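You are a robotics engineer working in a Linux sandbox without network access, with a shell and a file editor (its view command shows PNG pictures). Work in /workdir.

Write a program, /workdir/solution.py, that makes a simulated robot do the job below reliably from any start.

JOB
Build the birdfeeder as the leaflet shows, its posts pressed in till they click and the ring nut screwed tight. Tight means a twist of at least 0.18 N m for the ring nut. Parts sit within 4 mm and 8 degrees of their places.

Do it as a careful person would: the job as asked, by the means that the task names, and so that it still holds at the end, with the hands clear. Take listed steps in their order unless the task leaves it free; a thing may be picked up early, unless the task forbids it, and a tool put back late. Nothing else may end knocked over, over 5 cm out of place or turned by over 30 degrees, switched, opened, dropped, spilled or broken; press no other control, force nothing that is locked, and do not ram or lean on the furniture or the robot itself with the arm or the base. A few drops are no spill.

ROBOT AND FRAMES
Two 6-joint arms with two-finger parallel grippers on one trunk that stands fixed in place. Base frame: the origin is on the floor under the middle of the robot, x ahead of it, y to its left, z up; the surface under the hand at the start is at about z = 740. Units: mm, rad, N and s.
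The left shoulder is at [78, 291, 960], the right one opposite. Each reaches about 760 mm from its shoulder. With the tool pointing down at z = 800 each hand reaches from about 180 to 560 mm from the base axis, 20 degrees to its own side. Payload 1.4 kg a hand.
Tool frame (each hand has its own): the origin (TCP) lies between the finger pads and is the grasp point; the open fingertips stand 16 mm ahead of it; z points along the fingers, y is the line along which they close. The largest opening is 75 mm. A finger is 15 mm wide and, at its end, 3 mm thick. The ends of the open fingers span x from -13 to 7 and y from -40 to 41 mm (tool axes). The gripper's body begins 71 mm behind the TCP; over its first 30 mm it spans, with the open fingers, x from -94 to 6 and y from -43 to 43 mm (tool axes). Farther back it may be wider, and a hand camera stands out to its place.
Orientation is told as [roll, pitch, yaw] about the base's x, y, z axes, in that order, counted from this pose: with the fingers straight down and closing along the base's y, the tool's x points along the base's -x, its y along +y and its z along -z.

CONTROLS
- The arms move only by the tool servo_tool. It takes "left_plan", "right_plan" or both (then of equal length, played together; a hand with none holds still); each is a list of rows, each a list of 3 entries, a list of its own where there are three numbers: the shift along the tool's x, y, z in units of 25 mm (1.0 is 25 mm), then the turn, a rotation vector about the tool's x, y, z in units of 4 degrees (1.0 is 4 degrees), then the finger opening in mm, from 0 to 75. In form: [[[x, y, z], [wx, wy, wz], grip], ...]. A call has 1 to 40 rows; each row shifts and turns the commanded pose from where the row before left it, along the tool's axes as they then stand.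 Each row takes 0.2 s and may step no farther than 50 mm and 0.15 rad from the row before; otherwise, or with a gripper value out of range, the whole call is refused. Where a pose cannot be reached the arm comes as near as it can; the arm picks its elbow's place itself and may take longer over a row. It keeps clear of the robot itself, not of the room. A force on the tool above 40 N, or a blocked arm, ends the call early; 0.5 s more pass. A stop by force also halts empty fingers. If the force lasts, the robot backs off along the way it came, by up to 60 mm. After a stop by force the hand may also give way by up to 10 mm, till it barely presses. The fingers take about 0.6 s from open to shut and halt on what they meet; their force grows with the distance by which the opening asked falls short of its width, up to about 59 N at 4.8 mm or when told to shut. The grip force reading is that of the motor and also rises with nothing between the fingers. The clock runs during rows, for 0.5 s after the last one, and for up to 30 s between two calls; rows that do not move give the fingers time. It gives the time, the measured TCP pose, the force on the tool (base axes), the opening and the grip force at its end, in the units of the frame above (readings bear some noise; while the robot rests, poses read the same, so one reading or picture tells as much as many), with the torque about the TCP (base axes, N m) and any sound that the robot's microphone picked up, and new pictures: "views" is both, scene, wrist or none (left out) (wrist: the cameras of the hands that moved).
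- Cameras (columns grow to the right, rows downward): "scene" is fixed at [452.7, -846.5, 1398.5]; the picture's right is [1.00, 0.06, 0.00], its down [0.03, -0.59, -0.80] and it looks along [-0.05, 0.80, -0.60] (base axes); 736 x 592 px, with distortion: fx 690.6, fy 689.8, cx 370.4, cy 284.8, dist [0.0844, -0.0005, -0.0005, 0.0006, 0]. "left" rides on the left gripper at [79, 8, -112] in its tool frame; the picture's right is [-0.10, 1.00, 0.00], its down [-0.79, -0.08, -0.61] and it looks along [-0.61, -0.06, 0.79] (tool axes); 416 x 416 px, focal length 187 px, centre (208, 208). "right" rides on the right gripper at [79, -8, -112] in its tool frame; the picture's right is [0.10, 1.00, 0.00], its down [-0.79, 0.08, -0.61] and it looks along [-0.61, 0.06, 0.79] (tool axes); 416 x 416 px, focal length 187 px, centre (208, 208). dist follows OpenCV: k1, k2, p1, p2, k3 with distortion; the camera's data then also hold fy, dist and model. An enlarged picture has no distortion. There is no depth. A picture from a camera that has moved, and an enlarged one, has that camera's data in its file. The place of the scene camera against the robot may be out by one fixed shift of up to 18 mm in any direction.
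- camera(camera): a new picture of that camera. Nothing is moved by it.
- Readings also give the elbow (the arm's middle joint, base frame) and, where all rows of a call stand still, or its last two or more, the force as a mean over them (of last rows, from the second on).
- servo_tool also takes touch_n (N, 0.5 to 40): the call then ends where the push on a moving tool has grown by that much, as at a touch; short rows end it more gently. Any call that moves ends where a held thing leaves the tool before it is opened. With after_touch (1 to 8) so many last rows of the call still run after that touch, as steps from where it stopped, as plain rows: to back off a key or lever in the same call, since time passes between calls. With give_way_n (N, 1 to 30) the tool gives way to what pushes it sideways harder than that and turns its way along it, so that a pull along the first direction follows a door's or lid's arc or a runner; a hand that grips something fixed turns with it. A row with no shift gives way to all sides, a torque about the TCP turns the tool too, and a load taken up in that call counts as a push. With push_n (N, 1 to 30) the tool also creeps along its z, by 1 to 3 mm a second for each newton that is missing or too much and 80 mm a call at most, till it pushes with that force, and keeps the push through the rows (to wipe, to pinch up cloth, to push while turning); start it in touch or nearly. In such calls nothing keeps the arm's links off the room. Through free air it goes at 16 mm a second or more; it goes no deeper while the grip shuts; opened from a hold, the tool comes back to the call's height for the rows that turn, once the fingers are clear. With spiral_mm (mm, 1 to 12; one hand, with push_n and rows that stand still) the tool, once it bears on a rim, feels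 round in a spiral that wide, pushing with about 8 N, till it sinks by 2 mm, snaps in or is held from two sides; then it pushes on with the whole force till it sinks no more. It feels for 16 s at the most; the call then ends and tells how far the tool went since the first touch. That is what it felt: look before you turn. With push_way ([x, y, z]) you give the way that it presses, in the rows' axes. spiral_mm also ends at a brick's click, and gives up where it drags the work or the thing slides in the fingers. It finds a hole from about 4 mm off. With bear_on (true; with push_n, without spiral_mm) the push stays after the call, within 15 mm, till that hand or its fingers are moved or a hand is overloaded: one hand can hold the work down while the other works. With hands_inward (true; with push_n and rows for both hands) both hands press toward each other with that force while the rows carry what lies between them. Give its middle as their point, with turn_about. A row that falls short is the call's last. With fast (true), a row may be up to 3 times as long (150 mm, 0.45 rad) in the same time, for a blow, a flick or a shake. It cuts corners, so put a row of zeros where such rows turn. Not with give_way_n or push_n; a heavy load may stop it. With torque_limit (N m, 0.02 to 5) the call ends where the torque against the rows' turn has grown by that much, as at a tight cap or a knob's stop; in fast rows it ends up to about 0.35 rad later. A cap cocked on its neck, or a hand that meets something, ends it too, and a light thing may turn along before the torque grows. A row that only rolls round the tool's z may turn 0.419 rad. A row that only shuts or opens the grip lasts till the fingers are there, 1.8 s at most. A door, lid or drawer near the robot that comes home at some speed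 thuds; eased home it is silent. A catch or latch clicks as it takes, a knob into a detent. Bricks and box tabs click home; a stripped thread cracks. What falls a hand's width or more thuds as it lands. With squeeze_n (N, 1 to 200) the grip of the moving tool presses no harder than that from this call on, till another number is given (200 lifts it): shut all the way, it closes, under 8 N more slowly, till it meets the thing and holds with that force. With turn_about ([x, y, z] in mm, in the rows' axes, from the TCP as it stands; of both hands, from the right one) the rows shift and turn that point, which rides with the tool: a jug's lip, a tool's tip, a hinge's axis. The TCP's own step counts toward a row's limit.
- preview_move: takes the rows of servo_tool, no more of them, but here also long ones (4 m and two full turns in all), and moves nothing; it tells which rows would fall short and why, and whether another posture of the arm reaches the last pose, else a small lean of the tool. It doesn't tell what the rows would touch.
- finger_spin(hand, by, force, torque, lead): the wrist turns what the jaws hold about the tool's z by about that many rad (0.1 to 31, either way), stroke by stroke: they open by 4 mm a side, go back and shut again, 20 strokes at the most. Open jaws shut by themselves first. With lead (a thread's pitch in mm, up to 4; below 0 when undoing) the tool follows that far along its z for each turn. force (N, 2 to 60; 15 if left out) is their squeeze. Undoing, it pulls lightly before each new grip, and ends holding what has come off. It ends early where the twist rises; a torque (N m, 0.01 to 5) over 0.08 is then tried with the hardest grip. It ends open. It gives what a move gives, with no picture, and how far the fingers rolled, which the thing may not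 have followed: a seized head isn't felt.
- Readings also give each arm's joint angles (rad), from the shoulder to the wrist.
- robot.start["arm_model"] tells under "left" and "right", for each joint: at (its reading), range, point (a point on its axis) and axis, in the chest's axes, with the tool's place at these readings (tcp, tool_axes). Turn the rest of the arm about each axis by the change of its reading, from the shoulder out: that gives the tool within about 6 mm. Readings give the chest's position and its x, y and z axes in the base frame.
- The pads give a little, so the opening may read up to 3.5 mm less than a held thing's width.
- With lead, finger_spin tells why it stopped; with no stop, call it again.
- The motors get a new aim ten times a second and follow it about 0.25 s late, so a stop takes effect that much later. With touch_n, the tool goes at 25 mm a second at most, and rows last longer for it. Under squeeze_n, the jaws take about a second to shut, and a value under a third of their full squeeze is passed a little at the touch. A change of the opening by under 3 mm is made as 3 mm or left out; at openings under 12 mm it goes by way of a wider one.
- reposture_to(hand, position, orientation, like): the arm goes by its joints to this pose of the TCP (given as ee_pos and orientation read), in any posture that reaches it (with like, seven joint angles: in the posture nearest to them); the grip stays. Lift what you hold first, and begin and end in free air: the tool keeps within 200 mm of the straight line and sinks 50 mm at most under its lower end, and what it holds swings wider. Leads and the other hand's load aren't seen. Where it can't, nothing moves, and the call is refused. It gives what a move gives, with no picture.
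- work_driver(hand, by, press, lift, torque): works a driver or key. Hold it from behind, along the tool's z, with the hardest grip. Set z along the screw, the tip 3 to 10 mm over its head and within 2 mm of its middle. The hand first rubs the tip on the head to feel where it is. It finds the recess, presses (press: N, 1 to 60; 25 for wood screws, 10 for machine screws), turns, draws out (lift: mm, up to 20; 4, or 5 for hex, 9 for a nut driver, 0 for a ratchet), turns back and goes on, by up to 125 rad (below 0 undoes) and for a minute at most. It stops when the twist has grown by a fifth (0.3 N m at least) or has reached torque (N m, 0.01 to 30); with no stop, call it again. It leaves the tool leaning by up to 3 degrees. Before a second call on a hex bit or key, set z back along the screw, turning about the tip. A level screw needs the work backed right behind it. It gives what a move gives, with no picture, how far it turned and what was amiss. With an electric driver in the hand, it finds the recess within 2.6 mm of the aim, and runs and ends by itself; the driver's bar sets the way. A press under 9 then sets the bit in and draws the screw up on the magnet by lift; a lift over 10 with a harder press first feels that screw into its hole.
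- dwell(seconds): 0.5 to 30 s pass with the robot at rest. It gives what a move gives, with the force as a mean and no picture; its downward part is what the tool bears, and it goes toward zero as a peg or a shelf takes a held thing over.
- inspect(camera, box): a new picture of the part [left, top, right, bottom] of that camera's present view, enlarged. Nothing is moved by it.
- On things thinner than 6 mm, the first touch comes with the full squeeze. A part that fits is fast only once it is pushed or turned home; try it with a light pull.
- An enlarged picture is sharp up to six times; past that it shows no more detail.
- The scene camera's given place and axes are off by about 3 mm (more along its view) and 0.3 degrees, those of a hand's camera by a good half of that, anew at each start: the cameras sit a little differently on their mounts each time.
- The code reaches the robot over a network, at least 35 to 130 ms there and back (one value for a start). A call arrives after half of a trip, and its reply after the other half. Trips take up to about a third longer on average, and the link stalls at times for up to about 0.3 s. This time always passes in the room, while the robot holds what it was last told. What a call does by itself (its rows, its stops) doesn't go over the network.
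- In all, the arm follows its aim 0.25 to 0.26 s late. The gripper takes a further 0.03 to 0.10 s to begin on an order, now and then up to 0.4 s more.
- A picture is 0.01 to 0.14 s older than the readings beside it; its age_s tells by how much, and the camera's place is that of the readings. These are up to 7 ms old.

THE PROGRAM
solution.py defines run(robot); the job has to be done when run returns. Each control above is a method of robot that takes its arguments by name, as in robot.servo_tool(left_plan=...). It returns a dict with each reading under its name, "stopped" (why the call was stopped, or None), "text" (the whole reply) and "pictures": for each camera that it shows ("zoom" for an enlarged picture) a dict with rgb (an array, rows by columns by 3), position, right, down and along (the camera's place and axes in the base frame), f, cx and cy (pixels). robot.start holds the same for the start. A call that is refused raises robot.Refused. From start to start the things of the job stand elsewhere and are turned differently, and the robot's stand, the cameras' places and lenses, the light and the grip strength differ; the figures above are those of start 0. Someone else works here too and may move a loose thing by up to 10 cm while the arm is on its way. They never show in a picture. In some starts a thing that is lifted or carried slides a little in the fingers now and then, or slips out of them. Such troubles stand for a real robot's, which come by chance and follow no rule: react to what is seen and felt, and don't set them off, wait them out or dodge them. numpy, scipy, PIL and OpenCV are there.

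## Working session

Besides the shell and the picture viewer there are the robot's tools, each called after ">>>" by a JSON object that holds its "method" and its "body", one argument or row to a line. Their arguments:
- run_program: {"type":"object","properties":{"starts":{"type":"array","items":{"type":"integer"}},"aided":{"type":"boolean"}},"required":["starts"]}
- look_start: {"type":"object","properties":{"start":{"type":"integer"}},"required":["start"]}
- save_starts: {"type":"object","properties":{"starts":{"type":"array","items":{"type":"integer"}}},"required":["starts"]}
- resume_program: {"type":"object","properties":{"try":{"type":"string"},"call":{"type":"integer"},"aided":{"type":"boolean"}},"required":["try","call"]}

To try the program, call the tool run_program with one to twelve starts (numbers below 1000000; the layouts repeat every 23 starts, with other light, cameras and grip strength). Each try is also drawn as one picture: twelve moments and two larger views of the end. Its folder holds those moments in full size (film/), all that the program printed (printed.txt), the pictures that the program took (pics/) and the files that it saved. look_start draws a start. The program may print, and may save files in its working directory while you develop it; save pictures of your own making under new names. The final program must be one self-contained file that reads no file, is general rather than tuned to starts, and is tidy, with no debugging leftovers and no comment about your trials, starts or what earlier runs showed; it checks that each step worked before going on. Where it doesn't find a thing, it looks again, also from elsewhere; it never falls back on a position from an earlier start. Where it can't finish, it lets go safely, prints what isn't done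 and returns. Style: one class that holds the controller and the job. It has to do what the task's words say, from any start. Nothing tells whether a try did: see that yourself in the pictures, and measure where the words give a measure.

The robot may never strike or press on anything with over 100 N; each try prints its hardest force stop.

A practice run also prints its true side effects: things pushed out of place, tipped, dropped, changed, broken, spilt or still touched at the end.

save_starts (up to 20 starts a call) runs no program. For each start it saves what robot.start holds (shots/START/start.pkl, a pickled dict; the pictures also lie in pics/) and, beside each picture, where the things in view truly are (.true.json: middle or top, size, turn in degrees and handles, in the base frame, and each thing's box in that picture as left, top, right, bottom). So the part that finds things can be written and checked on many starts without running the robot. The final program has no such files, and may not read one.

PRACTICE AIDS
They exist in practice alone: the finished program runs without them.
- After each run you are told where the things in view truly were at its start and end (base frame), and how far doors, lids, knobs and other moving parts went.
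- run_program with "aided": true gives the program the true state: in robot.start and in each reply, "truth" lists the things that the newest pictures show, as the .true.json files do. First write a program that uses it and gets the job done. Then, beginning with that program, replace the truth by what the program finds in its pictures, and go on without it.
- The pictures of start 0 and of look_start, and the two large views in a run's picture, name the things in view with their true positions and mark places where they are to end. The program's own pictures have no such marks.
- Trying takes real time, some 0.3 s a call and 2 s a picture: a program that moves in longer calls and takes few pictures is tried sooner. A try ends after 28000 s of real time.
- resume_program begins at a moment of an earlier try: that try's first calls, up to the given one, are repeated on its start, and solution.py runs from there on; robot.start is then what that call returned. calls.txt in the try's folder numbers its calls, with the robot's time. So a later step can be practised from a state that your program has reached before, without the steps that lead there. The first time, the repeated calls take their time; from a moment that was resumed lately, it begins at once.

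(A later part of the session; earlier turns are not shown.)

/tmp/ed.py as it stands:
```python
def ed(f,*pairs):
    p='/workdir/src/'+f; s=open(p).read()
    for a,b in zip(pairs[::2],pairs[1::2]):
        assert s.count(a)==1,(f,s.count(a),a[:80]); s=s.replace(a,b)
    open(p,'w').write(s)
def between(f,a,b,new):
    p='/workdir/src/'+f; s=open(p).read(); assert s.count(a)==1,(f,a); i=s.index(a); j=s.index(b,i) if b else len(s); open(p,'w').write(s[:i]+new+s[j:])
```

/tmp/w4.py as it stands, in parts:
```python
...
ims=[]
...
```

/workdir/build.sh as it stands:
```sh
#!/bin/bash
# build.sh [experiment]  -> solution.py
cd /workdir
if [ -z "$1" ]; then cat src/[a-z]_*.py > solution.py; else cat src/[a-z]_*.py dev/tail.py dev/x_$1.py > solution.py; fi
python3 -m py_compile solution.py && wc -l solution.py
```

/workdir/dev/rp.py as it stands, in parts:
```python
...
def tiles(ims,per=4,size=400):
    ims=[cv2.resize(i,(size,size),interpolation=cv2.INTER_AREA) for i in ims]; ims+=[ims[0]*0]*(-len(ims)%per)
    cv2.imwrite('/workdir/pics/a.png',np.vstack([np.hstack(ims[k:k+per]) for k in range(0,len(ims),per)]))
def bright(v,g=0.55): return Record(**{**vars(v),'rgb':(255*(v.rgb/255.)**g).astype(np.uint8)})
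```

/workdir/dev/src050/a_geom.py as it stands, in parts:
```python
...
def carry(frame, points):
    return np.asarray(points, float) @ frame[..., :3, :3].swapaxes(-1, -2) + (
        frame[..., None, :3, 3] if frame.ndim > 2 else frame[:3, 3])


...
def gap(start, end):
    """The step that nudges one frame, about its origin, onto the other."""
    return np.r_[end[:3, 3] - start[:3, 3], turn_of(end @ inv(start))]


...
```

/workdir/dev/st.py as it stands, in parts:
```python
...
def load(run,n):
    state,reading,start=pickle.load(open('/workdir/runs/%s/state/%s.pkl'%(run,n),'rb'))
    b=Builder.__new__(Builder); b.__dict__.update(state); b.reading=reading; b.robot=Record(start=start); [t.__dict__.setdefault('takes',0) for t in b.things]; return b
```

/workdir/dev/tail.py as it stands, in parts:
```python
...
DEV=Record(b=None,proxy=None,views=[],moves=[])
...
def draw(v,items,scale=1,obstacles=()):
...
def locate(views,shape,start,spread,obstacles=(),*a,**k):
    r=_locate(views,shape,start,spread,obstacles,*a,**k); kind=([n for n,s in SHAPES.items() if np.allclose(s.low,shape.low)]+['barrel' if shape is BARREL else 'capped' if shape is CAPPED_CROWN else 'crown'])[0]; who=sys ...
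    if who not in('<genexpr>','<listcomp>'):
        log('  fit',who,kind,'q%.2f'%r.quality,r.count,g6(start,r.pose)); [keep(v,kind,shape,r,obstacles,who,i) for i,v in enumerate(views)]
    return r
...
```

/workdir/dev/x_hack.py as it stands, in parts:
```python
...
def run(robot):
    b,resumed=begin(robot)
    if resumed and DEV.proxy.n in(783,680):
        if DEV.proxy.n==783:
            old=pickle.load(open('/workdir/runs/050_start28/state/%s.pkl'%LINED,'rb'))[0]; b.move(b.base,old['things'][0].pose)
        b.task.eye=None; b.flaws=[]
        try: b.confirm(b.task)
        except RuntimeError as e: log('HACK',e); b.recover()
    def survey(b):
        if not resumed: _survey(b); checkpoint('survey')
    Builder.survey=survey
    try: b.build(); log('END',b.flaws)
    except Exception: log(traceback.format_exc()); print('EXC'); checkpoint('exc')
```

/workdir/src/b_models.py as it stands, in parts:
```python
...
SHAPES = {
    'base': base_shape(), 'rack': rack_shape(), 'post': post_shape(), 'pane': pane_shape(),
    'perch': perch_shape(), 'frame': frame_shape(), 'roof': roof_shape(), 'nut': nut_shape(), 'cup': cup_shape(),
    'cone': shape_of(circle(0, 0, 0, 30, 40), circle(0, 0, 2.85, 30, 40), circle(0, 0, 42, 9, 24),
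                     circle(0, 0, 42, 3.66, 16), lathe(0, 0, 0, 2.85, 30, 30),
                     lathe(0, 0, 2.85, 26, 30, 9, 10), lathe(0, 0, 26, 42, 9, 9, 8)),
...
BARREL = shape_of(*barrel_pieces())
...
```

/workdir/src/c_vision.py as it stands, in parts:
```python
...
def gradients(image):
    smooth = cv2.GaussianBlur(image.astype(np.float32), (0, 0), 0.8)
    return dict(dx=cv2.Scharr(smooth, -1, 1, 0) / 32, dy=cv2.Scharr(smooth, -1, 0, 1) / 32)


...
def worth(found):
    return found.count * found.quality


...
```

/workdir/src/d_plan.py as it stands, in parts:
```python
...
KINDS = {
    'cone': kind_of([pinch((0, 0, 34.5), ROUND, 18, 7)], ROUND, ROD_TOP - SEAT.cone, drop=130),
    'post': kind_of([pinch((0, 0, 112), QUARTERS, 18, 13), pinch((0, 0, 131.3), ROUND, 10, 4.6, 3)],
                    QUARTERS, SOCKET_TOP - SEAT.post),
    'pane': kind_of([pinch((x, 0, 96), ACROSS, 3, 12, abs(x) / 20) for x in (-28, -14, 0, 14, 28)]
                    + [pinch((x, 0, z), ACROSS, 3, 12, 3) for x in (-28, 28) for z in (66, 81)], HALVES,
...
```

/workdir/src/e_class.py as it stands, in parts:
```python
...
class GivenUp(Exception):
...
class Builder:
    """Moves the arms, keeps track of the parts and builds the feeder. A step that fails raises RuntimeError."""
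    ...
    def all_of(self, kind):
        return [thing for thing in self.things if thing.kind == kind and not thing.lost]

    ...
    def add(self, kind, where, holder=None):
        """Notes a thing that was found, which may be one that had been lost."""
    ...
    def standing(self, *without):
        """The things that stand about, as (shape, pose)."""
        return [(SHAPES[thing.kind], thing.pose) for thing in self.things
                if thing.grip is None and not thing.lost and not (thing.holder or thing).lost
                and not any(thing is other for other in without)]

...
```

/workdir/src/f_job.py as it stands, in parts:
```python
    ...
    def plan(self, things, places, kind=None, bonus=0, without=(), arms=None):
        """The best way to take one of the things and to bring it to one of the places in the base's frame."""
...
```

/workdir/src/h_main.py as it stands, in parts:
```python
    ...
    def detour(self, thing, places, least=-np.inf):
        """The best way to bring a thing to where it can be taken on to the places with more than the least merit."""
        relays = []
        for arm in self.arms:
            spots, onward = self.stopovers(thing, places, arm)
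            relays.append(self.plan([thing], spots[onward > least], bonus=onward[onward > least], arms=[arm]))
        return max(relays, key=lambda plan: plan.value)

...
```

>>> {"method": "resume_program", "body": {
  "try": "050_start28",
  "call": 783
}}

```text
start 28: the program ran to its end; ended at 1596 s after 256 calls; force stops 0; side effects: none; picture: runs/051_start28/film.png
truly, at the start (base frame, mm): birdfeeder base middle [430.0, 62.0, 851.0], turned 95.0 degrees; seed cone middle [621.0, 207.0, 761.0], turned -121.0 degrees; amber pane middle [480.0, -178.0, 798.0], turned -91.0 degrees; bird perch middle [607.0, 53.0, 761.0], turned 102.0 degrees; amber pane middle [478.0, -302.0, 798.0], turned -91.0 degrees; bird perch middle [629.0, -185.0, 761.0], turned -95.0 degrees; amber pane middle [428.0, -178.0, 798.0], turned -91.0 degrees; bird perch middle [331.0, -108.0, 761.0], turned 28.0 degrees; amber pane middle [426.0, -302.0, 798.0], turned -91.0 degrees; bird perch middle [398.0, -402.0, 761.0], turned -5.0 degrees; jelly cup middle [643.0, -36.0, 753.0], turned -176.0 degrees; jelly cup middle [463.0, 251.0, 753.0], turned 58.0 degrees; top frame middle [395.0, 468.0, 746.0], turned -90.0 degrees; birdfeeder roof middle [685.0, 387.0, 773.0], turned 56.0 degrees; roof washer middle [269.0, 102.0, 742.0], turned 79.0 degrees; corner post middle [538.0, -136.0, 812.0], turned -91.0 degrees
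truly, at the end (base frame, mm): birdfeeder base middle [438.0, 64.0, 851.0], turned 91.0 degrees; amber pane middle [437.0, 109.0, 818.0], turned 1.0 degrees; bird perch middle [440.0, -42.0, 770.0], turned -179.0 degrees; bird perch middle [331.0, 62.0, 769.0], turned -89.0 degrees; bird perch middle [545.0, 66.0, 769.0], turned -89.0 degrees; amber pane middle [439.0, 19.0, 818.0], turned -179.0 degrees; bird perch middle [435.0, 171.0, 769.0], turned 1.0 degrees; jelly cup middle [515.0, 143.0, 761.0], turned 171.0 degrees; jelly cup middle [519.0, -14.0, 761.0], turned -170.0 degrees; birdfeeder roof middle [437.0, 63.0, 913.0], turned 2.0 degrees; roof washer middle [438.0, 63.0, 948.0], turned 127.0 degrees; corner post middle [482.0, 110.0, 816.0], turned -179.0 degrees; corner post middle [394.0, 18.0, 816.0], turned -89.0 degrees; corner post middle [484.0, 20.0, 816.0], turned 1.0 degrees; corner post middle [392.0, 108.0, 816.0], turned -89.0 degrees; ring nut middle [438.0, 64.0, 973.0], turned -13.0 degrees
The birdfeeder is built.
```

```bash
cd /workdir && grep -v "fit \|glide<\|step<\|creep<" runs/051_start28/log.txt | head -48 | cut -c1-170
```

```text
[783 1108s 1195w] resumed 050_start28 783 1107.2 [array([0.1, 0.1, 0.2]), array([-0.2,  0.1,  0. ])]
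[783 1108s 1195w] confirm 
[789 1118s 1207w] plan   roof
[789 1118s 1207w]   plan left v12.6 [431.65  67.85] -31/24/0 -> [0. 0.] -24/26/0 rel 0.0 grip [-2.28  1.37 64.86]
[789 1118s 1207w] confirm RAISED the roof does not sit well
[789 1118s 1207w] HACK the roof does not sit well
[789 1118s 1207w] CHECKPOINT trouble
[791 1118s 1210w] TROUBLE the roof does not sit well []
[791 1118s 1210w] install roof
[791 1118s 1210w] search ['base', 'rack', 'roof'] 
[791 1118s 1210w] plan   roof
[791 1118s 1210w]   plan left v12.6 [431.65  67.85] -31/24/0 -> [0. 0.] -24/26/0 rel 0.0 grip [-2.28  1.37 64.86]
[791 1118s 1210w] take 
[792 1123s 1213w] grasp 
[801 1132s 1228w]   held 28.8 [-1.11  0.   -1.17 -0.    0.    0.  ]
[803 1135s 1237w] line_up 
[803 1135s 1237w] line_up 
[804 1137s 1241w] watch  
[806 1141s 1248w]   eye [-102.84 -230.32  153.99] 63/61/0
[806 1141s 1248w] measure_load 
[808 1141s 1251w]   seen None [ 4.    4.82 99.13] rot [-0.16  0.79  4.21] F [3.7, -2.2, -0.1] lag [ 3.52 -2.09  4.18] w 28.4
[809 1143s 1252w] measure_load 
[811 1143s 1254w]   seen None [ 2.06 -1.51 90.02] rot [ 0.36 -0.43  0.98] F [6.9, -3.8, 1.7] lag [ 2.96 -3.35  4.97] w 28.4
[811 1143s 1254w]   offset [ 2.06 -1.51 90.02]
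[811 1143s 1254w] CHECKPOINT lined roof
[811 1143s 1254w] enter 
[812 1144s 1256w] measure_load 
[814 1144s 1258w]   seen None [ 0.33  1.24 85.47] rot [0.05 0.09 0.13] F [3.9, -3.2, 0.2] lag [ 4.06 -3.34  3.96] w 28.4
[815 1146s 1261w] measure_load 
[817 1146s 1263w]   seen None [-0.07  0.35 83.58] rot [0.08 0.05 0.14] F [4.7, -3.3, 1.5] lag [ 3.85 -3.76  4.61] w 28.4
[818 1148s 1267w]   -> None
[818 1148s 1267w] lower 
[819 1148s 1278w]    reply {'stopped': "stopped in row 12 (left hand): the force on the tool changed by as much as was asked; the commanded pose now lies on the row's lin
[824 1164s 1330w]   -> None
[824 1164s 1330w] let_go 
[827 1168s 1336w]   -> None
[827 1168s 1336w] confirm 
[828 1168s 1337w]   -> None
[828 1168s 1337w] CHECKPOINT placed roof
[828 1168s 1337w] install washer
[828 1168s 1337w] search ['base', 'rack', 'washer'] 
[828 1168s 1337w] plan   washer
[828 1168s 1337w]   plan left v8.8 [268.92 102.41] -90/24/0 -> [0. 0.] -39/23/0 rel 0.0 grip [-0.01  2.76 18.28]
[828 1168s 1337w] take 
[829 1172s 1340w] grasp 
[837 1182s 1349w]   held 24.4 [ 0.55  0.   -1.37  0.   -0.   -0.  ]
[839 1184s 1352w] line_up 
[839 1184s 1352w] line_up 
```

>>> {"method": "resume_program", "body": {
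  "try": "050_start25",
  "call": 506
}}

```text
start 25: the program ran to its end; ended at 1389 s after 404 calls; force stops 0; side effects: none; picture: runs/052_start25/film.png
truly, at the start (base frame, mm): birdfeeder base middle [464.0, 138.0, 851.0], turned 79.0 degrees; seed cone middle [528.0, 373.0, 761.0], turned -154.0 degrees; amber pane middle [473.0, -83.0, 798.0], turned -90.0 degrees; bird perch middle [262.0, -297.0, 761.0], turned 49.0 degrees; amber pane middle [473.0, -207.0, 798.0], turned -90.0 degrees; bird perch middle [665.0, -298.0, 761.0], turned 84.0 degrees; amber pane middle [421.0, -83.0, 798.0], turned -90.0 degrees; bird perch middle [261.0, -111.0, 761.0], turned -34.0 degrees; amber pane middle [421.0, -207.0, 798.0], turned -90.0 degrees; bird perch middle [268.0, 27.0, 761.0], turned 42.0 degrees; jelly cup middle [233.0, 116.0, 753.0], turned 2.0 degrees; jelly cup middle [408.0, 349.0, 753.0], turned -97.0 degrees; top frame middle [293.0, 463.0, 746.0], turned 171.0 degrees; birdfeeder roof middle [526.0, 541.0, 773.0], turned -102.0 degrees; roof washer middle [263.0, 173.0, 742.0], turned -168.0 degrees; corner post middle [530.0, -40.0, 812.0], turned -90.0 degrees
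truly, at the end (base frame, mm): birdfeeder base middle [478.0, 139.0, 851.0], turned 78.0 degrees; seed cone middle [478.0, 139.0, 769.0], turned 178.0 degrees; amber pane middle [433.0, 149.0, 818.0], turned -102.0 degrees; bird perch middle [455.0, 35.0, 769.0], turned -12.0 degrees; amber pane middle [468.0, 95.0, 818.0], turned 168.0 degrees; bird perch middle [373.0, 161.0, 769.0], turned -102.0 degrees; amber pane middle [488.0, 183.0, 818.0], turned -12.0 degrees; amber pane middle [521.0, 130.0, 818.0], turned -102.0 degrees; bird perch middle [582.0, 116.0, 769.0], turned 78.0 degrees; jelly cup middle [538.0, 44.0, 761.0], turned -102.0 degrees; jelly cup middle [572.0, 199.0, 761.0], turned 8.0 degrees; top frame middle [477.0, 139.0, 880.0], turned 168.0 degrees; birdfeeder roof middle [477.0, 139.0, 913.0], turned 167.0 degrees; roof washer middle [477.0, 139.0, 948.0], turned 105.0 degrees; corner post middle [531.0, 173.0, 816.0], turned 167.0 degrees; corner post middle [443.0, 192.0, 816.0], turned -102.0 degrees
The birdfeeder is built.
```

```bash
cd /workdir; grep "install\|  plan .* v\|RAISED\|set_down\|left the tool\|nut_height\|  h \|END" runs/052_start25/log.txt | grep -v "nut_height" | cut -c1-150 | head -70
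```

```text
[506 721s 804w] install perch
[506 721s 804w]   plan left v12.1 [265.56  22.75] 42/0/0 -> [  0. 107.] -100/0/0 rel 0.0 grip [ 0.5  -0.03 44.01]
[506 721s 805w]   plan left v12.7 [265.56  22.75] -137/24/0 -> [-107.    0.] -10/23/0 rel 0.0 grip [ 2.57 -0.03 45.5 ]
[506 721s 805w]   plan left v5.0 [265.56  22.75] -137/45/0 -> [  -0. -107.] -100/44/0 rel 0.0 grip [-35.67  -0.03  44.32]
[506 721s 806w]   plan left v13.3 [265.56  22.75] -137/24/0 -> [107.  -0.] -10/23/0 rel 0.0 grip [ 2.57 -0.03 45.5 ]
[539 768s 881w] install perch
[539 768s 882w]   plan left v10.9 [ 257.3  -116.61] -34/0/0 -> [  0. 107.] -100/0/0 rel 0.0 grip [-0.54 -0.03 44.  ]
[539 768s 882w]   plan right v10.1 [ 261.65 -298.52] 49/24/0 -> [-107.    0.] -10/24/0 rel 0.0 grip [17.3  -0.01 45.46]
[539 768s 882w]   plan left v11.2 [ 257.3  -116.61] -34/0/0 -> [107.  -0.] -10/0/0 rel 0.0 grip [-0.54 -0.03 44.  ]
[570 812s 945w] install perch
[570 812s 945w]   plan right v8.3 [ 261.65 -298.52] 49/35/0 -> [  0. 107.] 79/35/0 rel 0.0 grip [36.12 -0.01 45.11]
[570 812s 946w]   plan right v11.1 [ 261.65 -298.52] 49/11/0 -> [-107.    0.] -10/12/0 rel 0.0 grip [-1.12 -0.01 45.1 ]
[609 850s 1010w] install perch
[609 850s 1010w]   plan right v-0.9 [ 667.76 -299.31] -95/26/28 -> [  0. 107.] 79/23/0 rel 0.0 grip [ 2.62  0.02 45.48]
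[639 888s 1071w] install frame
[639 888s 1071w]   plan left v11.0 [292.3  466.78] 80/-11/0 -> [0. 0.] 79/-11/0 rel 0.0 grip [ 2.54 44.5  17.9 ]
[672 935s 1141w] install roof
[672 935s 1141w]   plan left v11.9 [527.44 541.8 ] 62/24/0 -> [0. 0.] -25/23/0 rel 0.0 grip [-2.19  0.61 64.98]
[705 981s 1223w] install washer
[705 981s 1223w]   plan left v10.1 [263.35 173.49] 60/11/0 -> [0. 0.] -25/12/0 rel 0.0 grip [-0.64 -1.1  18.84]
[734 1020s 1289w] install nut
[734 1020s 1289w]   plan left v9.2 [283.55  96.33] -101/35/0 -> [0. 0.] 95/-66/0 rel 0.0 grip [-0.21 11.33  9.52]
[774 1082s 1389w]   h 5.95 [466.01 137.53]
[807 1112s 1418w]   h 5.96 [465.68 137.04]
[813 1131s 1468w]   h 5.65 [465.92 136.89]
[819 1150s 1528w]   h 5.23 [466.23 136.54]
[825 1170s 1591w]   h 4.64 [466.48 136.21]
[831 1190s 1655w]   h 4.1 [466.31 136.29]
[837 1208s 1716w]   h 3.63 [466.84 135.57]
[843 1228s 1778w]   h 3.14 [468.09 135.1 ]
[849 1248s 1838w]   h 2.62 [467.06 135.01]
[855 1267s 1903w]   h 2.16 [467.02 134.78]
[861 1286s 1957w]   h 1.69 [468.78 133.76]
[867 1306s 2027w]   h 1.18 [469.68 132.61]
[873 1325s 2096w]   h 0.69 [470.2  132.04]
[879 1345s 2163w]   h 0.24 [470.07 130.48]
[885 1360s 2221w]   h 0.05 [470.89 133.14]
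[888 1364s 2236w]    reply {'stopped': 'stopped in row 1 (left hand): the held thing left the tool; the commanded pose is now the measured one'} []
[908 1384s 2319w]   h -0.02 [476.5  136.43]
[910 1389s 2323w] END []
```

View /workdir/runs/052_start25/film.png

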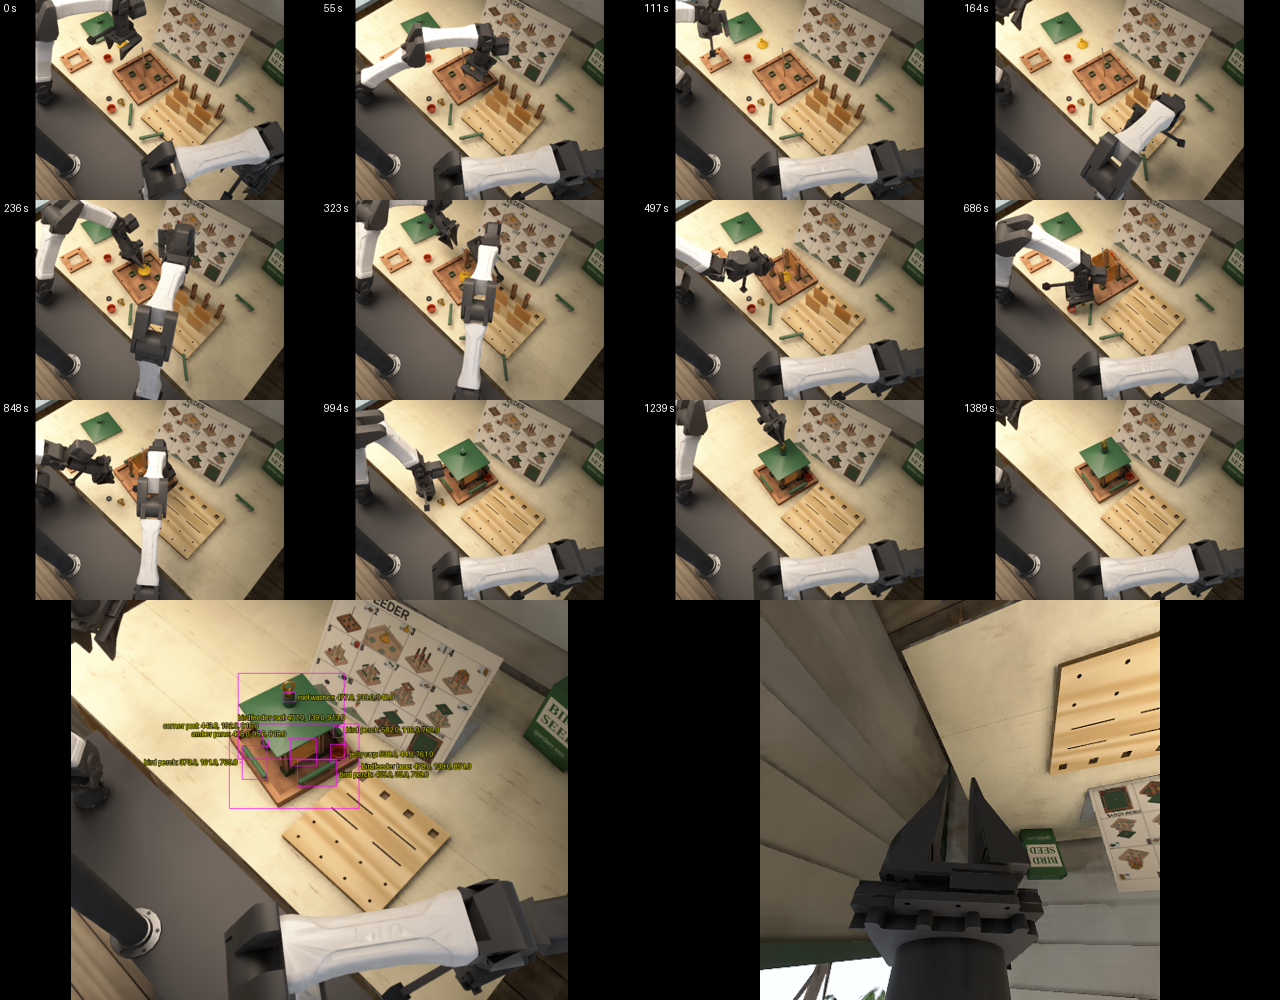

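```bash
cd /workdir && python3 - <<'EOF'
s=open('dev/x_hack.py').read()
s=s.replace("    def survey(b):\n","""    if resumed and DEV.proxy.n==506:
        def eased(b,plan):
            if plan.thing.kind=='frame': raise GivenUp()
            if plan.thing.takes<1 and not any(t.takes and t.holder is None for t in b.all_of('perch')):
                d=b.detour(plan.thing,plan.place@KINDS['perch'].turns); return d if d.thing else plan
            return plan
        Builder.eased=eased
    if resumed and DEV.proxy.n==680:
        def eased(b,plan):
            if plan.thing.kind=='perch': raise GivenUp()
            return plan
        Builder.eased=eased
    def survey(b):
""").replace("if resumed and DEV.proxy.n in(783,680):","N0=DEV.proxy.n\n    if resumed and DEV.proxy.n in(783,680):").replace("resumed and DEV.proxy.n==680","resumed and N0==680")
open('dev/x_hack.py','w').write(s)
EOF
./build.sh hack
```

```text
2288 solution.py
```

>>> {"method": "resume_program", "body": {
  "try": "050_start25",
  "call": 506
}}

```text
start 25: the program ran to its end; ended at 973 s after 206 calls; force stops 0; side effects: none; picture: runs/053_start25/film.png
truly, at the start (base frame, mm): birdfeeder base middle [464.0, 138.0, 851.0], turned 79.0 degrees; seed cone middle [528.0, 373.0, 761.0], turned -154.0 degrees; amber pane middle [473.0, -83.0, 798.0], turned -90.0 degrees; bird perch middle [262.0, -297.0, 761.0], turned 49.0 degrees; amber pane middle [473.0, -207.0, 798.0], turned -90.0 degrees; bird perch middle [665.0, -298.0, 761.0], turned 84.0 degrees; amber pane middle [421.0, -83.0, 798.0], turned -90.0 degrees; bird perch middle [261.0, -111.0, 761.0], turned -34.0 degrees; amber pane middle [421.0, -207.0, 798.0], turned -90.0 degrees; bird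 perch middle [268.0, 27.0, 761.0], turned 42.0 degrees; jelly cup middle [233.0, 116.0, 753.0], turned 2.0 degrees; jelly cup middle [408.0, 349.0, 753.0], turned -97.0 degrees; top frame middle [293.0, 463.0, 746.0], turned 171.0 degrees; birdfeeder roof middle [526.0, 541.0, 773.0], turned -102.0 degrees; roof washer middle [263.0, 173.0, 742.0], turned -168.0 degrees; corner post middle [530.0, -40.0, 812.0], turned -90.0 degrees
truly, at the end (base frame, mm): birdfeeder base middle [465.0, 137.0, 851.0], turned 79.0 degrees; amber pane middle [421.0, 146.0, 818.0], turned -101.0 degrees; bird perch middle [445.0, 32.0, 769.0], turned -11.0 degrees; amber pane middle [457.0, 93.0, 818.0], turned 169.0 degrees; bird perch middle [360.0, 157.0, 769.0], turned -101.0 degrees; amber pane middle [474.0, 181.0, 818.0], turned -11.0 degrees; bird perch middle [486.0, 242.0, 769.0], turned -11.0 degrees; amber pane middle [510.0, 128.0, 818.0], turned -101.0 degrees; bird perch middle [571.0, 117.0, 769.0], turned 79.0 degrees; jelly cup middle [529.0, 44.0, 761.0], turned -101.0 degrees; jelly cup middle [559.0, 200.0, 761.0], turned 10.0 degrees; top frame middle [293.0, 463.0, 746.0], turned 171.0 degrees; birdfeeder roof middle [526.0, 541.0, 773.0], turned -102.0 degrees; roof washer middle [263.0, 173.0, 742.0], turned -168.0 degrees; corner post middle [518.0, 172.0, 816.0], turned 168.0 degrees; corner post middle [430.0, 190.0, 816.0], turned -101.0 degrees
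Not done: 1 of the parts "frame" not put in; 1 of the parts "roof" not put in; 1 of the parts "washer" not put in; 1 of the parts "nut" not put in; the ring nut is not screwed tight.
```

>>> {"method": "resume_program", "body": {
  "try": "050_start29",
  "call": 680
}}

```text
start 29: the program ran to its end; ended at 1159 s after 50 calls; force stops 0; side effects: none; picture: runs/054_start29/film.png
truly, at the start (base frame, mm): birdfeeder base middle [479.0, -10.0, 851.0], turned 91.0 degrees; seed cone middle [426.0, 209.0, 761.0], turned -15.0 degrees; amber pane middle [473.0, -233.0, 798.0], turned -90.0 degrees; bird perch middle [630.0, -496.0, 761.0], turned 118.0 degrees; amber pane middle [473.0, -357.0, 798.0], turned -90.0 degrees; bird perch middle [264.0, -448.0, 761.0], turned -13.0 degrees; amber pane middle [421.0, -233.0, 798.0], turned -90.0 degrees; bird perch middle [658.0, -347.0, 761.0], turned -81.0 degrees; amber pane middle [421.0, -357.0, 798.0], turned -90.0 degrees; bird perch middle [492.0, -507.0, 761.0], turned -121.0 degrees; jelly cup middle [554.0, 166.0, 753.0], turned -107.0 degrees; jelly cup middle [244.0, 68.0, 753.0], turned -40.0 degrees; top frame middle [333.0, 448.0, 746.0], turned -90.0 degrees; birdfeeder roof middle [589.0, 342.0, 773.0], turned -164.0 degrees; roof washer middle [330.0, 144.0, 742.0], turned -100.0 degrees; corner post middle [530.0, -190.0, 812.0], turned -90.0 degrees
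truly, at the end (base frame, mm): birdfeeder base middle [482.0, -11.0, 851.0], turned 91.0 degrees; seed cone middle [482.0, -10.0, 769.0], turned 15.0 degrees; amber pane middle [437.0, -11.0, 818.0], turned -89.0 degrees; bird perch middle [630.0, -496.0, 761.0], turned 118.0 degrees; amber pane middle [483.0, -56.0, 818.0], turned 1.0 degrees; bird perch middle [264.0, -448.0, 761.0], turned -13.0 degrees; amber pane middle [528.0, -10.0, 818.0], turned -89.0 degrees; bird perch middle [658.0, -347.0, 761.0], turned -81.0 degrees; amber pane middle [482.0, 34.0, 818.0], turned 1.0 degrees; bird perch middle [492.0, -507.0, 761.0], turned -121.0 degrees; jelly cup middle [562.0, -89.0, 761.0], turned 120.0 degrees; jelly cup middle [560.0, 69.0, 763.0], turned -3.0 degrees; top frame middle [333.0, 448.0, 746.0], turned -90.0 degrees; birdfeeder roof middle [589.0, 342.0, 773.0], turned -164.0 degrees; roof washer middle [330.0, 144.0, 742.0], turned -100.0 degrees; corner post middle [438.0, -56.0, 816.0], turned -89.0 degrees
Not done: 4 of the parts "perch" not put in; 1 of the parts "frame" not put in; 1 of the parts "roof" not put in; 1 of the parts "washer" not put in; 1 of the parts "nut" not put in; the ring nut is not screwed tight.
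```

>>> {"method": "resume_program", "body": {
  "try": "050_start32",
  "call": 771
}}

```text
start 32: the program ran to its end; ended at 1486 s after 181 calls; force stops 0; side effects: none; picture: runs/055_start32/film.png
truly, at the start (base frame, mm): birdfeeder base middle [418.0, -60.0, 851.0], turned 175.0 degrees; seed cone middle [404.0, 134.0, 761.0], turned 75.0 degrees; amber pane middle [473.0, -283.0, 798.0], turned -90.0 degrees; bird perch middle [431.0, -509.0, 761.0], turned 41.0 degrees; amber pane middle [473.0, -407.0, 798.0], turned -90.0 degrees; bird perch middle [737.0, -428.0, 761.0], turned 159.0 degrees; amber pane middle [421.0, -283.0, 798.0], turned -90.0 degrees; bird perch middle [247.0, -154.0, 761.0], turned -87.0 degrees; amber pane middle [421.0, -407.0, 798.0], turned -90.0 degrees; bird perch middle [249.0, -311.0, 761.0], turned 57.0 degrees; jelly cup middle [286.0, 180.0, 753.0], turned -159.0 degrees; jelly cup middle [577.0, 127.0, 753.0], turned -162.0 degrees; top frame middle [334.0, 298.0, 746.0], turned -12.0 degrees; birdfeeder roof middle [548.0, 335.0, 773.0], turned -142.0 degrees; roof washer middle [226.0, 76.0, 742.0], turned 91.0 degrees; corner post middle [530.0, -240.0, 812.0], turned -90.0 degrees
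truly, at the end (base frame, mm): birdfeeder base middle [417.0, -59.0, 851.0], turned 172.0 degrees; seed cone middle [417.0, -59.0, 769.0], turned -9.0 degrees; amber pane middle [373.0, -53.0, 818.0], turned -98.0 degrees; bird perch middle [433.0, 48.0, 769.0], turned -8.0 degrees; amber pane middle [424.0, -14.0, 818.0], turned -8.0 degrees; bird perch middle [312.0, -44.0, 769.0], turned -98.0 degrees; amber pane middle [411.0, -103.0, 818.0], turned -8.0 degrees; bird perch middle [523.0, -73.0, 769.0], turned -98.0 degrees; amber pane middle [462.0, -65.0, 818.0], turned 82.0 degrees; bird perch middle [402.0, -165.0, 769.0], turned -8.0 degrees; jelly cup middle [508.0, 8.0, 761.0], turned 32.0 degrees; jelly cup middle [350.0, 30.0, 761.0], turned 165.0 degrees; top frame middle [417.0, -58.0, 880.0], turned 172.0 degrees; birdfeeder roof middle [418.0, -58.0, 913.0], turned 81.0 degrees; roof washer middle [418.0, -59.0, 948.0], turned 51.0 degrees; corner post middle [456.0, -109.0, 816.0], turned -9.0 degrees
The birdfeeder is built.
```

```bash
cd /workdir; grep "install\|RAISED\|set_down\|left the tool\|END" runs/053_start25/log.txt | cut -c1-120 | head -30; echo; grep -v "glide<\|step<\|creep<\|measure_load\|fit fit_feeder" runs/054_start29/log.txt | cut -c1-170 | head -50; echo; grep "install\|RAISED\|set_down\|left the tool\|END\|  h " runs/055_start32/log.txt | cut -c1-100 | (head -8; echo ...; tail -4)
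```

```text
[506 721s 0w] install perch
[520 742s 30w] set_down 
[523 748s 40w]     step<set_down [-0.05  0.81  5.86] rot [-0.03  0.06 -0.42] F [-2.4, 0.2, 2.5] lag [ 3.12 -1.36 -0.29] 
[524 749s 41w]     step<set_down [-0.37 -0.35 -0.26] rot [0.08 0.1  0.27] F [1.0, -0.3, 0.9] lag [ 2.77 -0.87 -0.07] w 1
[527 752s 45w] install perch
[556 784s 114w] install perch
[570 805s 142w] set_down 
[573 812s 154w]     step<set_down [ 0.04 -0.46  5.68] rot [-0.01 -0.23  0.31] F [-0.1, 0.2, 1.6] lag [-0.11  0.33 -0.38]
[574 813s 155w]     step<set_down [-0.3   1.   -0.04] rot [ 0.05  0.4  -0.12] F [2.1, 0.4, -0.2] lag [ 0.64  0.5  -0.27]
[577 816s 159w] install perch
[606 846s 223w] install perch
[618 864s 247w] set_down 
[621 868s 253w]     step<set_down [0.19 1.37 5.42] rot [-0.08 -0.08 -0.15] F [0.4, 0.0, 0.7] lag [ 1.86  0.25 -0.69] w 1
[622 868s 254w]     step<set_down [-0.22 -0.02 -0.21] rot [0.02 0.47 0.08] F [-2.8, 0.7, 0.7] lag [ 1.51  0.48 -0.54] w 
[625 872s 259w] install perch
[660 902s 326w] install perch
[672 918s 347w] set_down 
[675 923s 355w]     step<set_down [ 0.08 -1.38  6.11] rot [-0.09 -0.4   0.17] F [0.7, -0.2, 1.3] lag [-0.45  1.22 -0.78]
[676 924s 357w]     step<set_down [0.36 0.36 0.47] rot [ 0.07 -0.02 -0.03] F [-0.2, 0.0, 2.1] lag [-0.16  0.85 -1.24] w 
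[679 927s 361w] install perch
[710 963s 432w] install frame
[712 973s 441w] END ['1 of the parts "frame" not put in', '1 of the parts "roof" not put in', '1 of the parts "washer" n

[680 1070s 1253w] resumed 050_start29 680 1070.3 [array([ 0. , -0.2, -0.1]), array([ 0.2,  0.1, -0.1])]
[680 1070s 1253w] confirm 
[681 1070s 1254w]   fit confirm cup q0.64 44 [ 1.81  0.25  1.96 -0.79  0.18 -0.  ]
[681 1070s 1254w]   -> None
[681 1070s 1254w] install cup
[681 1070s 1254w] search ['base', 'rack', 'cup'] 
[681 1070s 1254w] plan   cup
[681 1070s 1254w]   no plan
[681 1070s 1254w] plan   cup
[681 1070s 1254w]   no plan
[681 1070s 1256w] plan  
[681 1070s 1257w]   plan left v18.2 [556.93 167.67] 15/12/0 -> [ 77.26 174.16] -134/12/0 rel 0.0 grip [-0.81 -0.31 33.11]
[681 1070s 1258w] plan  
[681 1070s 1258w]   no plan
[681 1070s 1258w] take 
[682 1078s 1263w] grasp 
[684 1082s 1268w]   fit measure cup q0.96 85 [ 0.25  1.59 -0.58  0.5   0.53  0.01]
[687 1084s 1270w]   fit measure cup q0.85 76 [-0.39 -0.33 -0.03  0.15  0.13 -0.  ]
[691 1088s 1275w]   held 37.6 [ 0.78 -0.   -0.31 -0.    0.    0.  ]
[693 1090s 1278w] set_down 
[697 1100s 1291w] let_go 
[700 1103s 1295w]   -> None
[700 1103s 1295w]   -> None
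[700 1103s 1295w] CHECKPOINT placed cup
[700 1103s 1295w] install cup
[700 1103s 1295w] search ['base', 'rack', 'cup'] 
[700 1103s 1295w] plan   cup
[700 1103s 1295w]   plan right v5.6 [309.82  65.03] 75/54/0 -> [-79. -79.] 91/55/-1 rel 0.0 grip [ 4.38  4.21 33.9 ]
[700 1103s 1295w] take 
[701 1109s 1299w] grasp 
[703 1114s 1305w]   fit measure cup q0.82 65 [-0.88  5.88 -0.49 -0.01 -0.77  0.01]
[706 1117s 1310w]   fit measure cup q0.80 56 [ 0.56 -0.25 -0.38 -0.08  0.05  0.  ]
[709 1122s 1315w]   held 36.9 [-0.69 -0.    0.7   0.    0.    0.  ]
[711 1124s 1318w] line_up 
[711 1124s 1318w] line_up 
[713 1132s 1335w] watch  
[715 1136s 1343w]   eye [-278.97    2.87  266.06] 42/25/0
[717 1136s 1350w]   seen None [ 1.92  1.25 34.46] rot [0.48 0.11 0.26] F [4.3, 0.3, -0.8] lag [ 0.85 -2.46  0.61] w 36.9
[720 1140s 1359w]   seen None [ 1.15 -0.85 28.8 ] rot [-0.01 -0.44  0.02] F [-3.1, -0.2, 1.4] lag [ 0.56 -2.9  -2.97] w 36.9
[720 1140s 1359w]   offset [ 1.15 -0.85 28.8 ]
[720 1140s 1359w] CHECKPOINT lined cup
[720 1140s 1359w] enter 
[723 1144s 1363w]   seen None [-0.1  -0.03 16.88] rot [-0.58  0.1  -0.06] F [-6.5, -0.5, -0.1] lag [ 0.15 -2.72 -1.65] w 36.9
[724 1146s 1366w]   -> None
[724 1146s 1366w] let_go 
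[727 1149s 1370w]   -> None
[727 1149s 1370w] confirm 
[728 1149s 1371w]   fit confirm cup q0.93 52 [-0.58  0.37  1.33  0.06 -0.04  0.  ]
[728 1149s 1371w]   -> None
[728 1149s 1371w] CHECKPOINT placed cup

[771 1107s 1519w] install nut
[783 1127s 1546w] set_down 
[786 1134s 1557w]     step<set_down [ 0.24 -0.77  6.13] rot [ 0.01 -0.14 -0.14] F [-0.1, 0.0, 1.7] l
[787 1134s 1558w]     step<set_down [ 0.63 -0.27 -0.15] rot [ 0.1   0.   -0.14] F [-1.9, 1.9, 2.2] l
[790 1138s 1562w] install nut
[828 1198s 1671w]   h 5.89 [422.71 -62.69]
[859 1228s 1699w]   h 5.96 [424.47 -64.82]
[865 1245s 1754w]   h 5.59 [422.78 -65.27]
...
```

```bash
cd /workdir && cat > /tmp/e3.py <<'EOF'
exec(open('/workdir/dev/ed.py').read())
between('f_job.py',"            for spread, slide in ((2, 2, 2, 1, 1, 1), 3)","        if not sights and",'''            tight, wide = (locate([view], shape, thing.pose, spread, self.standing(thing), shape.middle, slide)
                           for spread, slide in (((2, 2, 2, 1, 1, 1), 3), ((8, 8, 8, 8, 8, 8), 15)))
            found = wide if worth(wide) > 1.3 * worth(tight) else tight
            if found.quality > 0.6 and found.count >= 15:
                near = norm(found.pivot - carry(thing.pose, shape.middle)) < 6
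                if near and norm(gap(thing.pose, found.pose)[3:]) < radians(4) and thing.kind != 'post':
                    return
                sights.append(found)
''')
EOF
python3 /tmp/e3.py; ./build.sh hack; cat > /tmp/t2.py <<'EOF'
exec(open('/workdir/dev/rp.py').read())
import collections
res=collections.defaultdict(list); ims=[]
for f in sorted(glob.glob('/workdir/runs/04[5-9]_start*/v/*_seated_*.pkl')+glob.glob('/workdir/runs/050_start*/v/*_seated_*.pkl')+glob.glob('/workdir/runs/05[1-9]_start*/v/*_confirm_*.pkl')):
    d=pickle.load(open(f,'rb')); kind=d['kind']; kind='nut' if kind=='barrel' else kind
    if kind=='post': continue
    rgb=cv2.imdecode(d['png'],1); v=Record(rgb=rgb,f=d['f'],centre=d['centre'],camera=d['camera'],balls=d['balls'],**gradients(rgb))
    th=d['things']; c=[i for i,(k,T) in enumerate(th) if k==kind]
    if not c: continue
    i=min(c,key=lambda i:norm(th[i][1][:3,3]-d['pose'][:3,3])); T=th[i][1]; obs=[(SHAPES[k],P) for j,(k,P) in enumerate(th) if j!=i]
    shape=BARREL if kind=='nut' else SHAPES[kind]; out=''
    t,w=(locate([v],shape,T,spread,obs,shape.middle,slide) for spread,slide in (((2,2,2,1,1,1),3),((8,)*6,15)))
    r=w if worth(w)>1.3*worth(t) else t
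    off=norm(r.pivot-carry(T,shape.middle)); rot=np.degrees(norm(gap(T,r.pose)[3:])); good=r.quality>0.6 and r.count>=15
    ok=good and off<6 and rot<4; res[kind].append(ok)
    if good and (not ok or r is w): print(f.split('/')[3],f.split('/')[-1][:4],kind,'t %.2f/%d w %.2f/%d d%.1f r%.1f'%(t.quality,t.count,w.quality,w.count,off,rot),'OK' if ok else 'ASKEW'); ims.append(draw(bright(v,.7),[(shape,r.pose)],2,obs))
print({k:(sum(a),len(a)) for k,a in res.items()})
tiles(ims[:12])
EOF
python3 /tmp/t2.py; grep "RAISED\|END\|  h " runs/055_start32/log.txt | tail -4
```

```text
2289 solution.py
049_start0 0503 pane t 0.62/20 w 1.00/28 d8.7 r1.3 ASKEW
049_start0 0646 perch t 0.70/53 w 0.96/74 d5.1 r4.1 ASKEW
049_start0 0946 nut t 0.60/25 w 0.84/36 d4.0 r5.2 ASKEW
049_start0 0947 nut t 0.56/24 w 0.86/37 d5.0 r6.5 ASKEW
049_start1 0757 washer t 0.63/27 w 0.76/32 d6.1 r0.2 ASKEW
049_start1 0832 nut t 0.36/15 w 0.89/40 d8.3 r5.1 ASKEW
049_start1 0833 nut t 0.17/7 w 0.89/25 d9.7 r5.8 ASKEW
049_start1 0909 nut t 0.50/21 w 0.84/37 d3.8 r23.1 ASKEW
049_start1 0910 nut t 0.21/9 w 0.86/36 d5.4 r23.8 ASKEW
049_start10 0645 perch t 0.83/63 w 0.97/74 d2.8 r2.1 OK
049_start11 0612 perch t 0.79/60 w 0.97/75 d3.5 r4.4 ASKEW
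049_start2 0562 perch t 0.89/40 w 0.95/71 d1.3 r2.6 OK
049_start2 0672 perch t 0.83/63 w 1.00/77 d5.4 r2.6 OK
049_start2 1125 nut t 0.44/19 w 0.87/39 d9.4 r3.2 ASKEW
049_start3 0435 pane t 0.68/17 w 1.00/20 d6.9 r2.0 ASKEW
049_start3 0538 pane t 0.62/15 w 0.63/22 d11.7 r0.8 ASKEW
049_start3 0743 perch t 0.75/57 w 1.00/76 d4.8 r3.6 OK
049_start3 0956 roof t 0.41/53 w 0.79/100 d2.3 r9.0 ASKEW
049_start3 1042 nut t 0.31/13 w 0.62/34 d11.5 r2.8 ASKEW
049_start4 0919 nut t 0.71/30 w 0.86/36 d2.9 r1.9 OK
049_start6 0678 perch t 0.77/64 w 1.00/79 d6.4 r1.0 ASKEW
049_start6 0868 roof t 0.40/55 w 0.84/137 d7.6 r5.7 ASKEW
049_start6 0869 roof t 0.74/122 w 0.97/179 d4.4 r4.0 OK
049_start7 0429 pane t 0.78/25 w 0.89/32 d7.2 r1.2 ASKEW
049_start7 0903 nut t 0.30/11 w 0.69/38 d10.4 r7.0 ASKEW
049_start7 0913 nut t 0.49/22 w 0.67/30 d4.3 r6.8 ASKEW
049_start8 0381 pane t 0.76/26 w 0.89/32 d4.3 r1.4 OK
049_start8 0747 perch t 0.87/66 w 1.00/76 d3.8 r2.7 OK
049_start8 0983 nut t 0.33/14 w 0.95/41 d4.6 r0.4 OK
049_start8 0984 nut t 0.70/28 w 0.82/33 d6.0 r1.6 OK
049_start9 0624 cup t 0.45/25 w 0.92/48 d2.0 r6.7 ASKEW
049_start9 0625 cup t 0.40/24 w 0.92/56 d1.6 r7.1 ASKEW
049_start9 0629 cup t 0.48/34 w 0.90/65 d1.4 r6.7 ASKEW
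049_start9 0633 cup t 0.57/41 w 0.96/69 d1.7 r7.0 ASKEW
049_start9 0989 roof t 0.39/55 w 0.85/124 d5.5 r4.6 ASKEW
050_start24 0633 perch t 0.75/57 w 0.88/68 d4.7 r2.0 OK
050_start26 0519 pane t 0.77/20 w 1.00/22 d9.4 r3.7 ASKEW
050_start27 0494 pane t 0.71/17 w 1.00/20 d6.0 r1.9 ASKEW
050_start28 0400 pane t 0.71/17 w 1.00/20 d8.0 r2.2 ASKEW
050_start28 0778 roof t 0.29/43 w 0.85/126 d4.1 r8.2 ASKEW
050_start28 0779 roof t 0.32/72 w 0.91/210 d5.0 r8.0 ASKEW
050_start28 0868 nut t 0.62/26 w 0.77/33 d3.6 r2.8 OK
050_start29 0488 pane t 0.75/24 w 1.00/28 d8.1 r1.6 ASKEW
050_start29 0520 cup t 0.35/19 w 0.88/50 d4.1 r7.0 ASKEW
050_start29 0524 cup t 0.35/25 w 0.89/65 d2.0 r6.8 ASKEW
050_start29 0528 cup t 0.55/39 w 0.95/69 d2.1 r7.1 ASKEW
050_start30 0532 pane t 0.69/22 w 0.96/27 d7.4 r0.9 ASKEW
050_start30 0746 perch t 0.82/66 w 0.99/78 d5.5 r0.9 OK
050_start30 0848 washer t 0.83/45 w 0.88/66 d2.0 r0.3 OK
050_start34 0497 pane t 0.62/15 w 1.00/19 d9.0 r2.7 ASKEW
050_start34 0646 perch t 0.83/63 w 0.95/72 d3.6 r2.5 OK
051_start28 0784 roof t 0.26/51 w 0.74/147 d4.4 r7.9 ASKEW
051_start28 0784 roof t 0.26/51 w 0.74/147 d4.4 r7.9 ASKEW
051_start28 0786 roof t 0.29/59 w 0.72/146 d5.5 r7.8 ASKEW
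051_start28 0786 roof t 0.29/59 w 0.72/146 d5.5 r7.8 ASKEW
051_start28 0789 roof t 0.25/57 w 0.91/215 d4.4 r7.7 ASKEW
051_start28 0789 roof t 0.25/57 w 0.91/215 d4.4 r7.7 ASKEW
052_start25 0539 perch t 0.91/43 w 0.93/71 d3.6 r1.6 OK
053_start25 0606 perch t 0.74/56 w 0.95/72 d4.0 r2.1 OK
054_start29 0681 cup t 0.64/44 w 0.85/60 d1.7 r7.0 ASKEW
{'cone': (np.int64(24), 40), 'pane': (np.int64(86), 105), 'cup': (np.int64(46), 54), 'perch': (np.int64(94), 97), 'frame': (np.int64(23), 23), 'roof': (np.int64(24), 35), 'washer': (np.int64(21), 22), 'nut': (np.int64(23), 39)}
[931 1445s 2478w]   h 0.29 [422.23 -63.79]
[937 1464s 2551w]   h 0.03 [422.12 -64.09]
[950 1479s 2606w]   h 0.04 [421.74 -63.76]
[952 1486s 2612w] END []
```

```bash
cd /workdir && sed -i "s/< radians(4) and thing.kind != 'post'/< radians(3.5) and thing.kind != 'post'/" src/f_job.py && python3 - <<'EOF'
s=open('dev/x_hack.py').read()
s=s.replace("    def survey(b):\n","""    if resumed and N0<400:
        done=set(); _c=Builder.confirm
        def confirm(b,plan):
            global radians
            if plan.thing.kind in done: return _c(b,plan)
            done.add(plan.thing.kind); r=radians; radians=lambda x:-1 if np.isscalar(x) and x==3.5 else r(x)
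            try: return _c(b,plan)
            finally: radians=r
        Builder.confirm=confirm
    def survey(b):
""")
open('dev/x_hack.py','w').write(s)
EOF
./build.sh hack; grep "CHECKPOINT survey" runs/050_start27/log.txt
```

```text
2298 solution.py
[144 294s 408w] CHECKPOINT survey
```

>>> {"method": "resume_program", "body": {
  "try": "050_start29",
  "call": 680
}}

```text
start 29: the program ran to its end; ended at 1176 s after 65 calls; force stops 0; side effects: none; picture: runs/056_start29/film.png
truly, at the start (base frame, mm): birdfeeder base middle [479.0, -10.0, 851.0], turned 91.0 degrees; seed cone middle [426.0, 209.0, 761.0], turned -15.0 degrees; amber pane middle [473.0, -233.0, 798.0], turned -90.0 degrees; bird perch middle [630.0, -496.0, 761.0], turned 118.0 degrees; amber pane middle [473.0, -357.0, 798.0], turned -90.0 degrees; bird perch middle [264.0, -448.0, 761.0], turned -13.0 degrees; amber pane middle [421.0, -233.0, 798.0], turned -90.0 degrees; bird perch middle [658.0, -347.0, 761.0], turned -81.0 degrees; amber pane middle [421.0, -357.0, 798.0], turned -90.0 degrees; bird perch middle [492.0, -507.0, 761.0], turned -121.0 degrees; jelly cup middle [554.0, 166.0, 753.0], turned -107.0 degrees; jelly cup middle [244.0, 68.0, 753.0], turned -40.0 degrees; top frame middle [333.0, 448.0, 746.0], turned -90.0 degrees; birdfeeder roof middle [589.0, 342.0, 773.0], turned -164.0 degrees; roof washer middle [330.0, 144.0, 742.0], turned -100.0 degrees; corner post middle [530.0, -190.0, 812.0], turned -90.0 degrees
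truly, at the end (base frame, mm): birdfeeder base middle [482.0, -11.0, 851.0], turned 91.0 degrees; seed cone middle [482.0, -10.0, 769.0], turned 15.0 degrees; amber pane middle [437.0, -11.0, 818.0], turned -89.0 degrees; bird perch middle [630.0, -496.0, 761.0], turned 118.0 degrees; amber pane middle [483.0, -56.0, 818.0], turned 1.0 degrees; bird perch middle [264.0, -448.0, 761.0], turned -13.0 degrees; amber pane middle [528.0, -10.0, 818.0], turned -89.0 degrees; bird perch middle [658.0, -347.0, 761.0], turned -81.0 degrees; amber pane middle [482.0, 34.0, 818.0], turned 1.0 degrees; bird perch middle [492.0, -507.0, 761.0], turned -121.0 degrees; jelly cup middle [562.0, -89.0, 761.0], turned 120.0 degrees; jelly cup middle [560.0, 69.0, 763.0], turned -3.0 degrees; top frame middle [333.0, 448.0, 746.0], turned -90.0 degrees; birdfeeder roof middle [589.0, 342.0, 773.0], turned -164.0 degrees; roof washer middle [330.0, 144.0, 742.0], turned -100.0 degrees; corner post middle [438.0, -56.0, 816.0], turned -89.0 degrees
Not done: 4 of the parts "perch" not put in; 1 of the parts "frame" not put in; 1 of the parts "roof" not put in; 1 of the parts "washer" not put in; 1 of the parts "nut" not put in; the ring nut is not screwed tight.
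```

```bash
cd /workdir && grep -v "glide<\|step<\|creep<\|measure_load\|fit fit_feeder" runs/056_start29/log.txt | cut -c1-170 | head -24; grep -n "lower\|glide<\|seen \|held\|let_go" runs/050_start29/log.txt | awk -F'[][ ]' '$2>=495 && $2<=520' | cut -c1-200
```

```text
[680 1070s 0w] resumed 050_start29 680 1070.3 [array([-0.2, -0.1, -0.3]), array([ 0. ,  0.1, -0.1])]
[680 1070s 0w] confirm 
[685 1078s 11w]   -> None
[685 1078s 11w] install cup
[685 1078s 11w] search ['base', 'rack', 'cup'] 
[685 1078s 11w] plan   cup
[685 1078s 11w]   no plan
[685 1078s 11w] plan   cup
[685 1078s 11w]   no plan
[685 1078s 12w] plan  
[685 1078s 13w]   plan left v18.2 [556.93 167.67] 15/12/0 -> [ 77.64 173.2 ] -134/12/0 rel 0.0 grip [-0.81 -0.31 33.11]
[685 1078s 14w] plan  
[685 1078s 14w]   no plan
[685 1078s 14w] take 
[685 1078s 14w] grasp 
[687 1087s 21w]   fit measure cup q0.91 81 [ 0.28  3.27 -0.62  0.6   0.66  0.  ]
[690 1089s 24w]   fit measure cup q0.85 76 [ 0.14 -0.27 -0.35  0.07  0.05 -0.  ]
[694 1093s 29w]   held 37.4 [ 1.07  0.   -0.05 -0.    0.    0.  ]
[696 1096s 32w] set_down 
[700 1105s 47w] let_go 
[703 1108s 50w]   -> None
[703 1108s 50w]   -> None
[703 1108s 50w] CHECKPOINT placed cup
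[703 1108s 50w] install cup
637:[499 712s 1116w]   held 36.0 [-0.73  0.   -0.49  0.    0.    0.  ]
647:[507 724s 1143w]   seen None [-3.56  1.79 65.02] rot [2.32 0.71 1.36] F [-2.2, 0.8, 0.9] lag [ 4.02 -0.16 -0.06] w 36.0
648:[508 728s 1145w]     glide<step [ 0.23 -2.71 31.74] rot [0.4  0.13 0.58] F [0.1, 0.5, 1.7] lag [ 1.21 -0.06  0.31] w 36.0
652:[510 729s 1147w]   seen None [-0.92 -0.46 24.57] rot [0.44 0.   0.54] F [-0.7, 0.3, 2.1] lag [ 2.44 -0.51 -0.33] w 36.0
659:[512 730s 1150w]   seen None [-0.72  0.38 17.67] rot [-0.41 -0.02  0.13] F [-5.7, -0.3, 1.3] lag [ 2.64 -0.25 -0.14] w 36.0
663:[514 732s 1153w]   seen None [-0.37  0.12 18.5 ] rot [-0.17 -0.07 -0.26] F [-0.4, 0.2, 2.0] lag [ 2.88 -0.46 -0.56] w 36.0
664:[515 733s 1155w]     glide<enter [-1.7  -1.29  2.1 ] rot [-0.49  0.03 -0.47] F [-5.3, 0.5, 5.2] lag [ 1.5   0.69 -1.6 ] w 36.0
666:[515 733s 1155w] lower 
667:[516 734s 1157w]     glide<lower [-2.44 -0.25 -0.24] rot [-0.89  0.28 -0.64] F [-6.2, 3.3, 6.6] lag [ 2.34  1.17 -3.35] w 36.2
669:[516 734s 1157w] let_go  base
```

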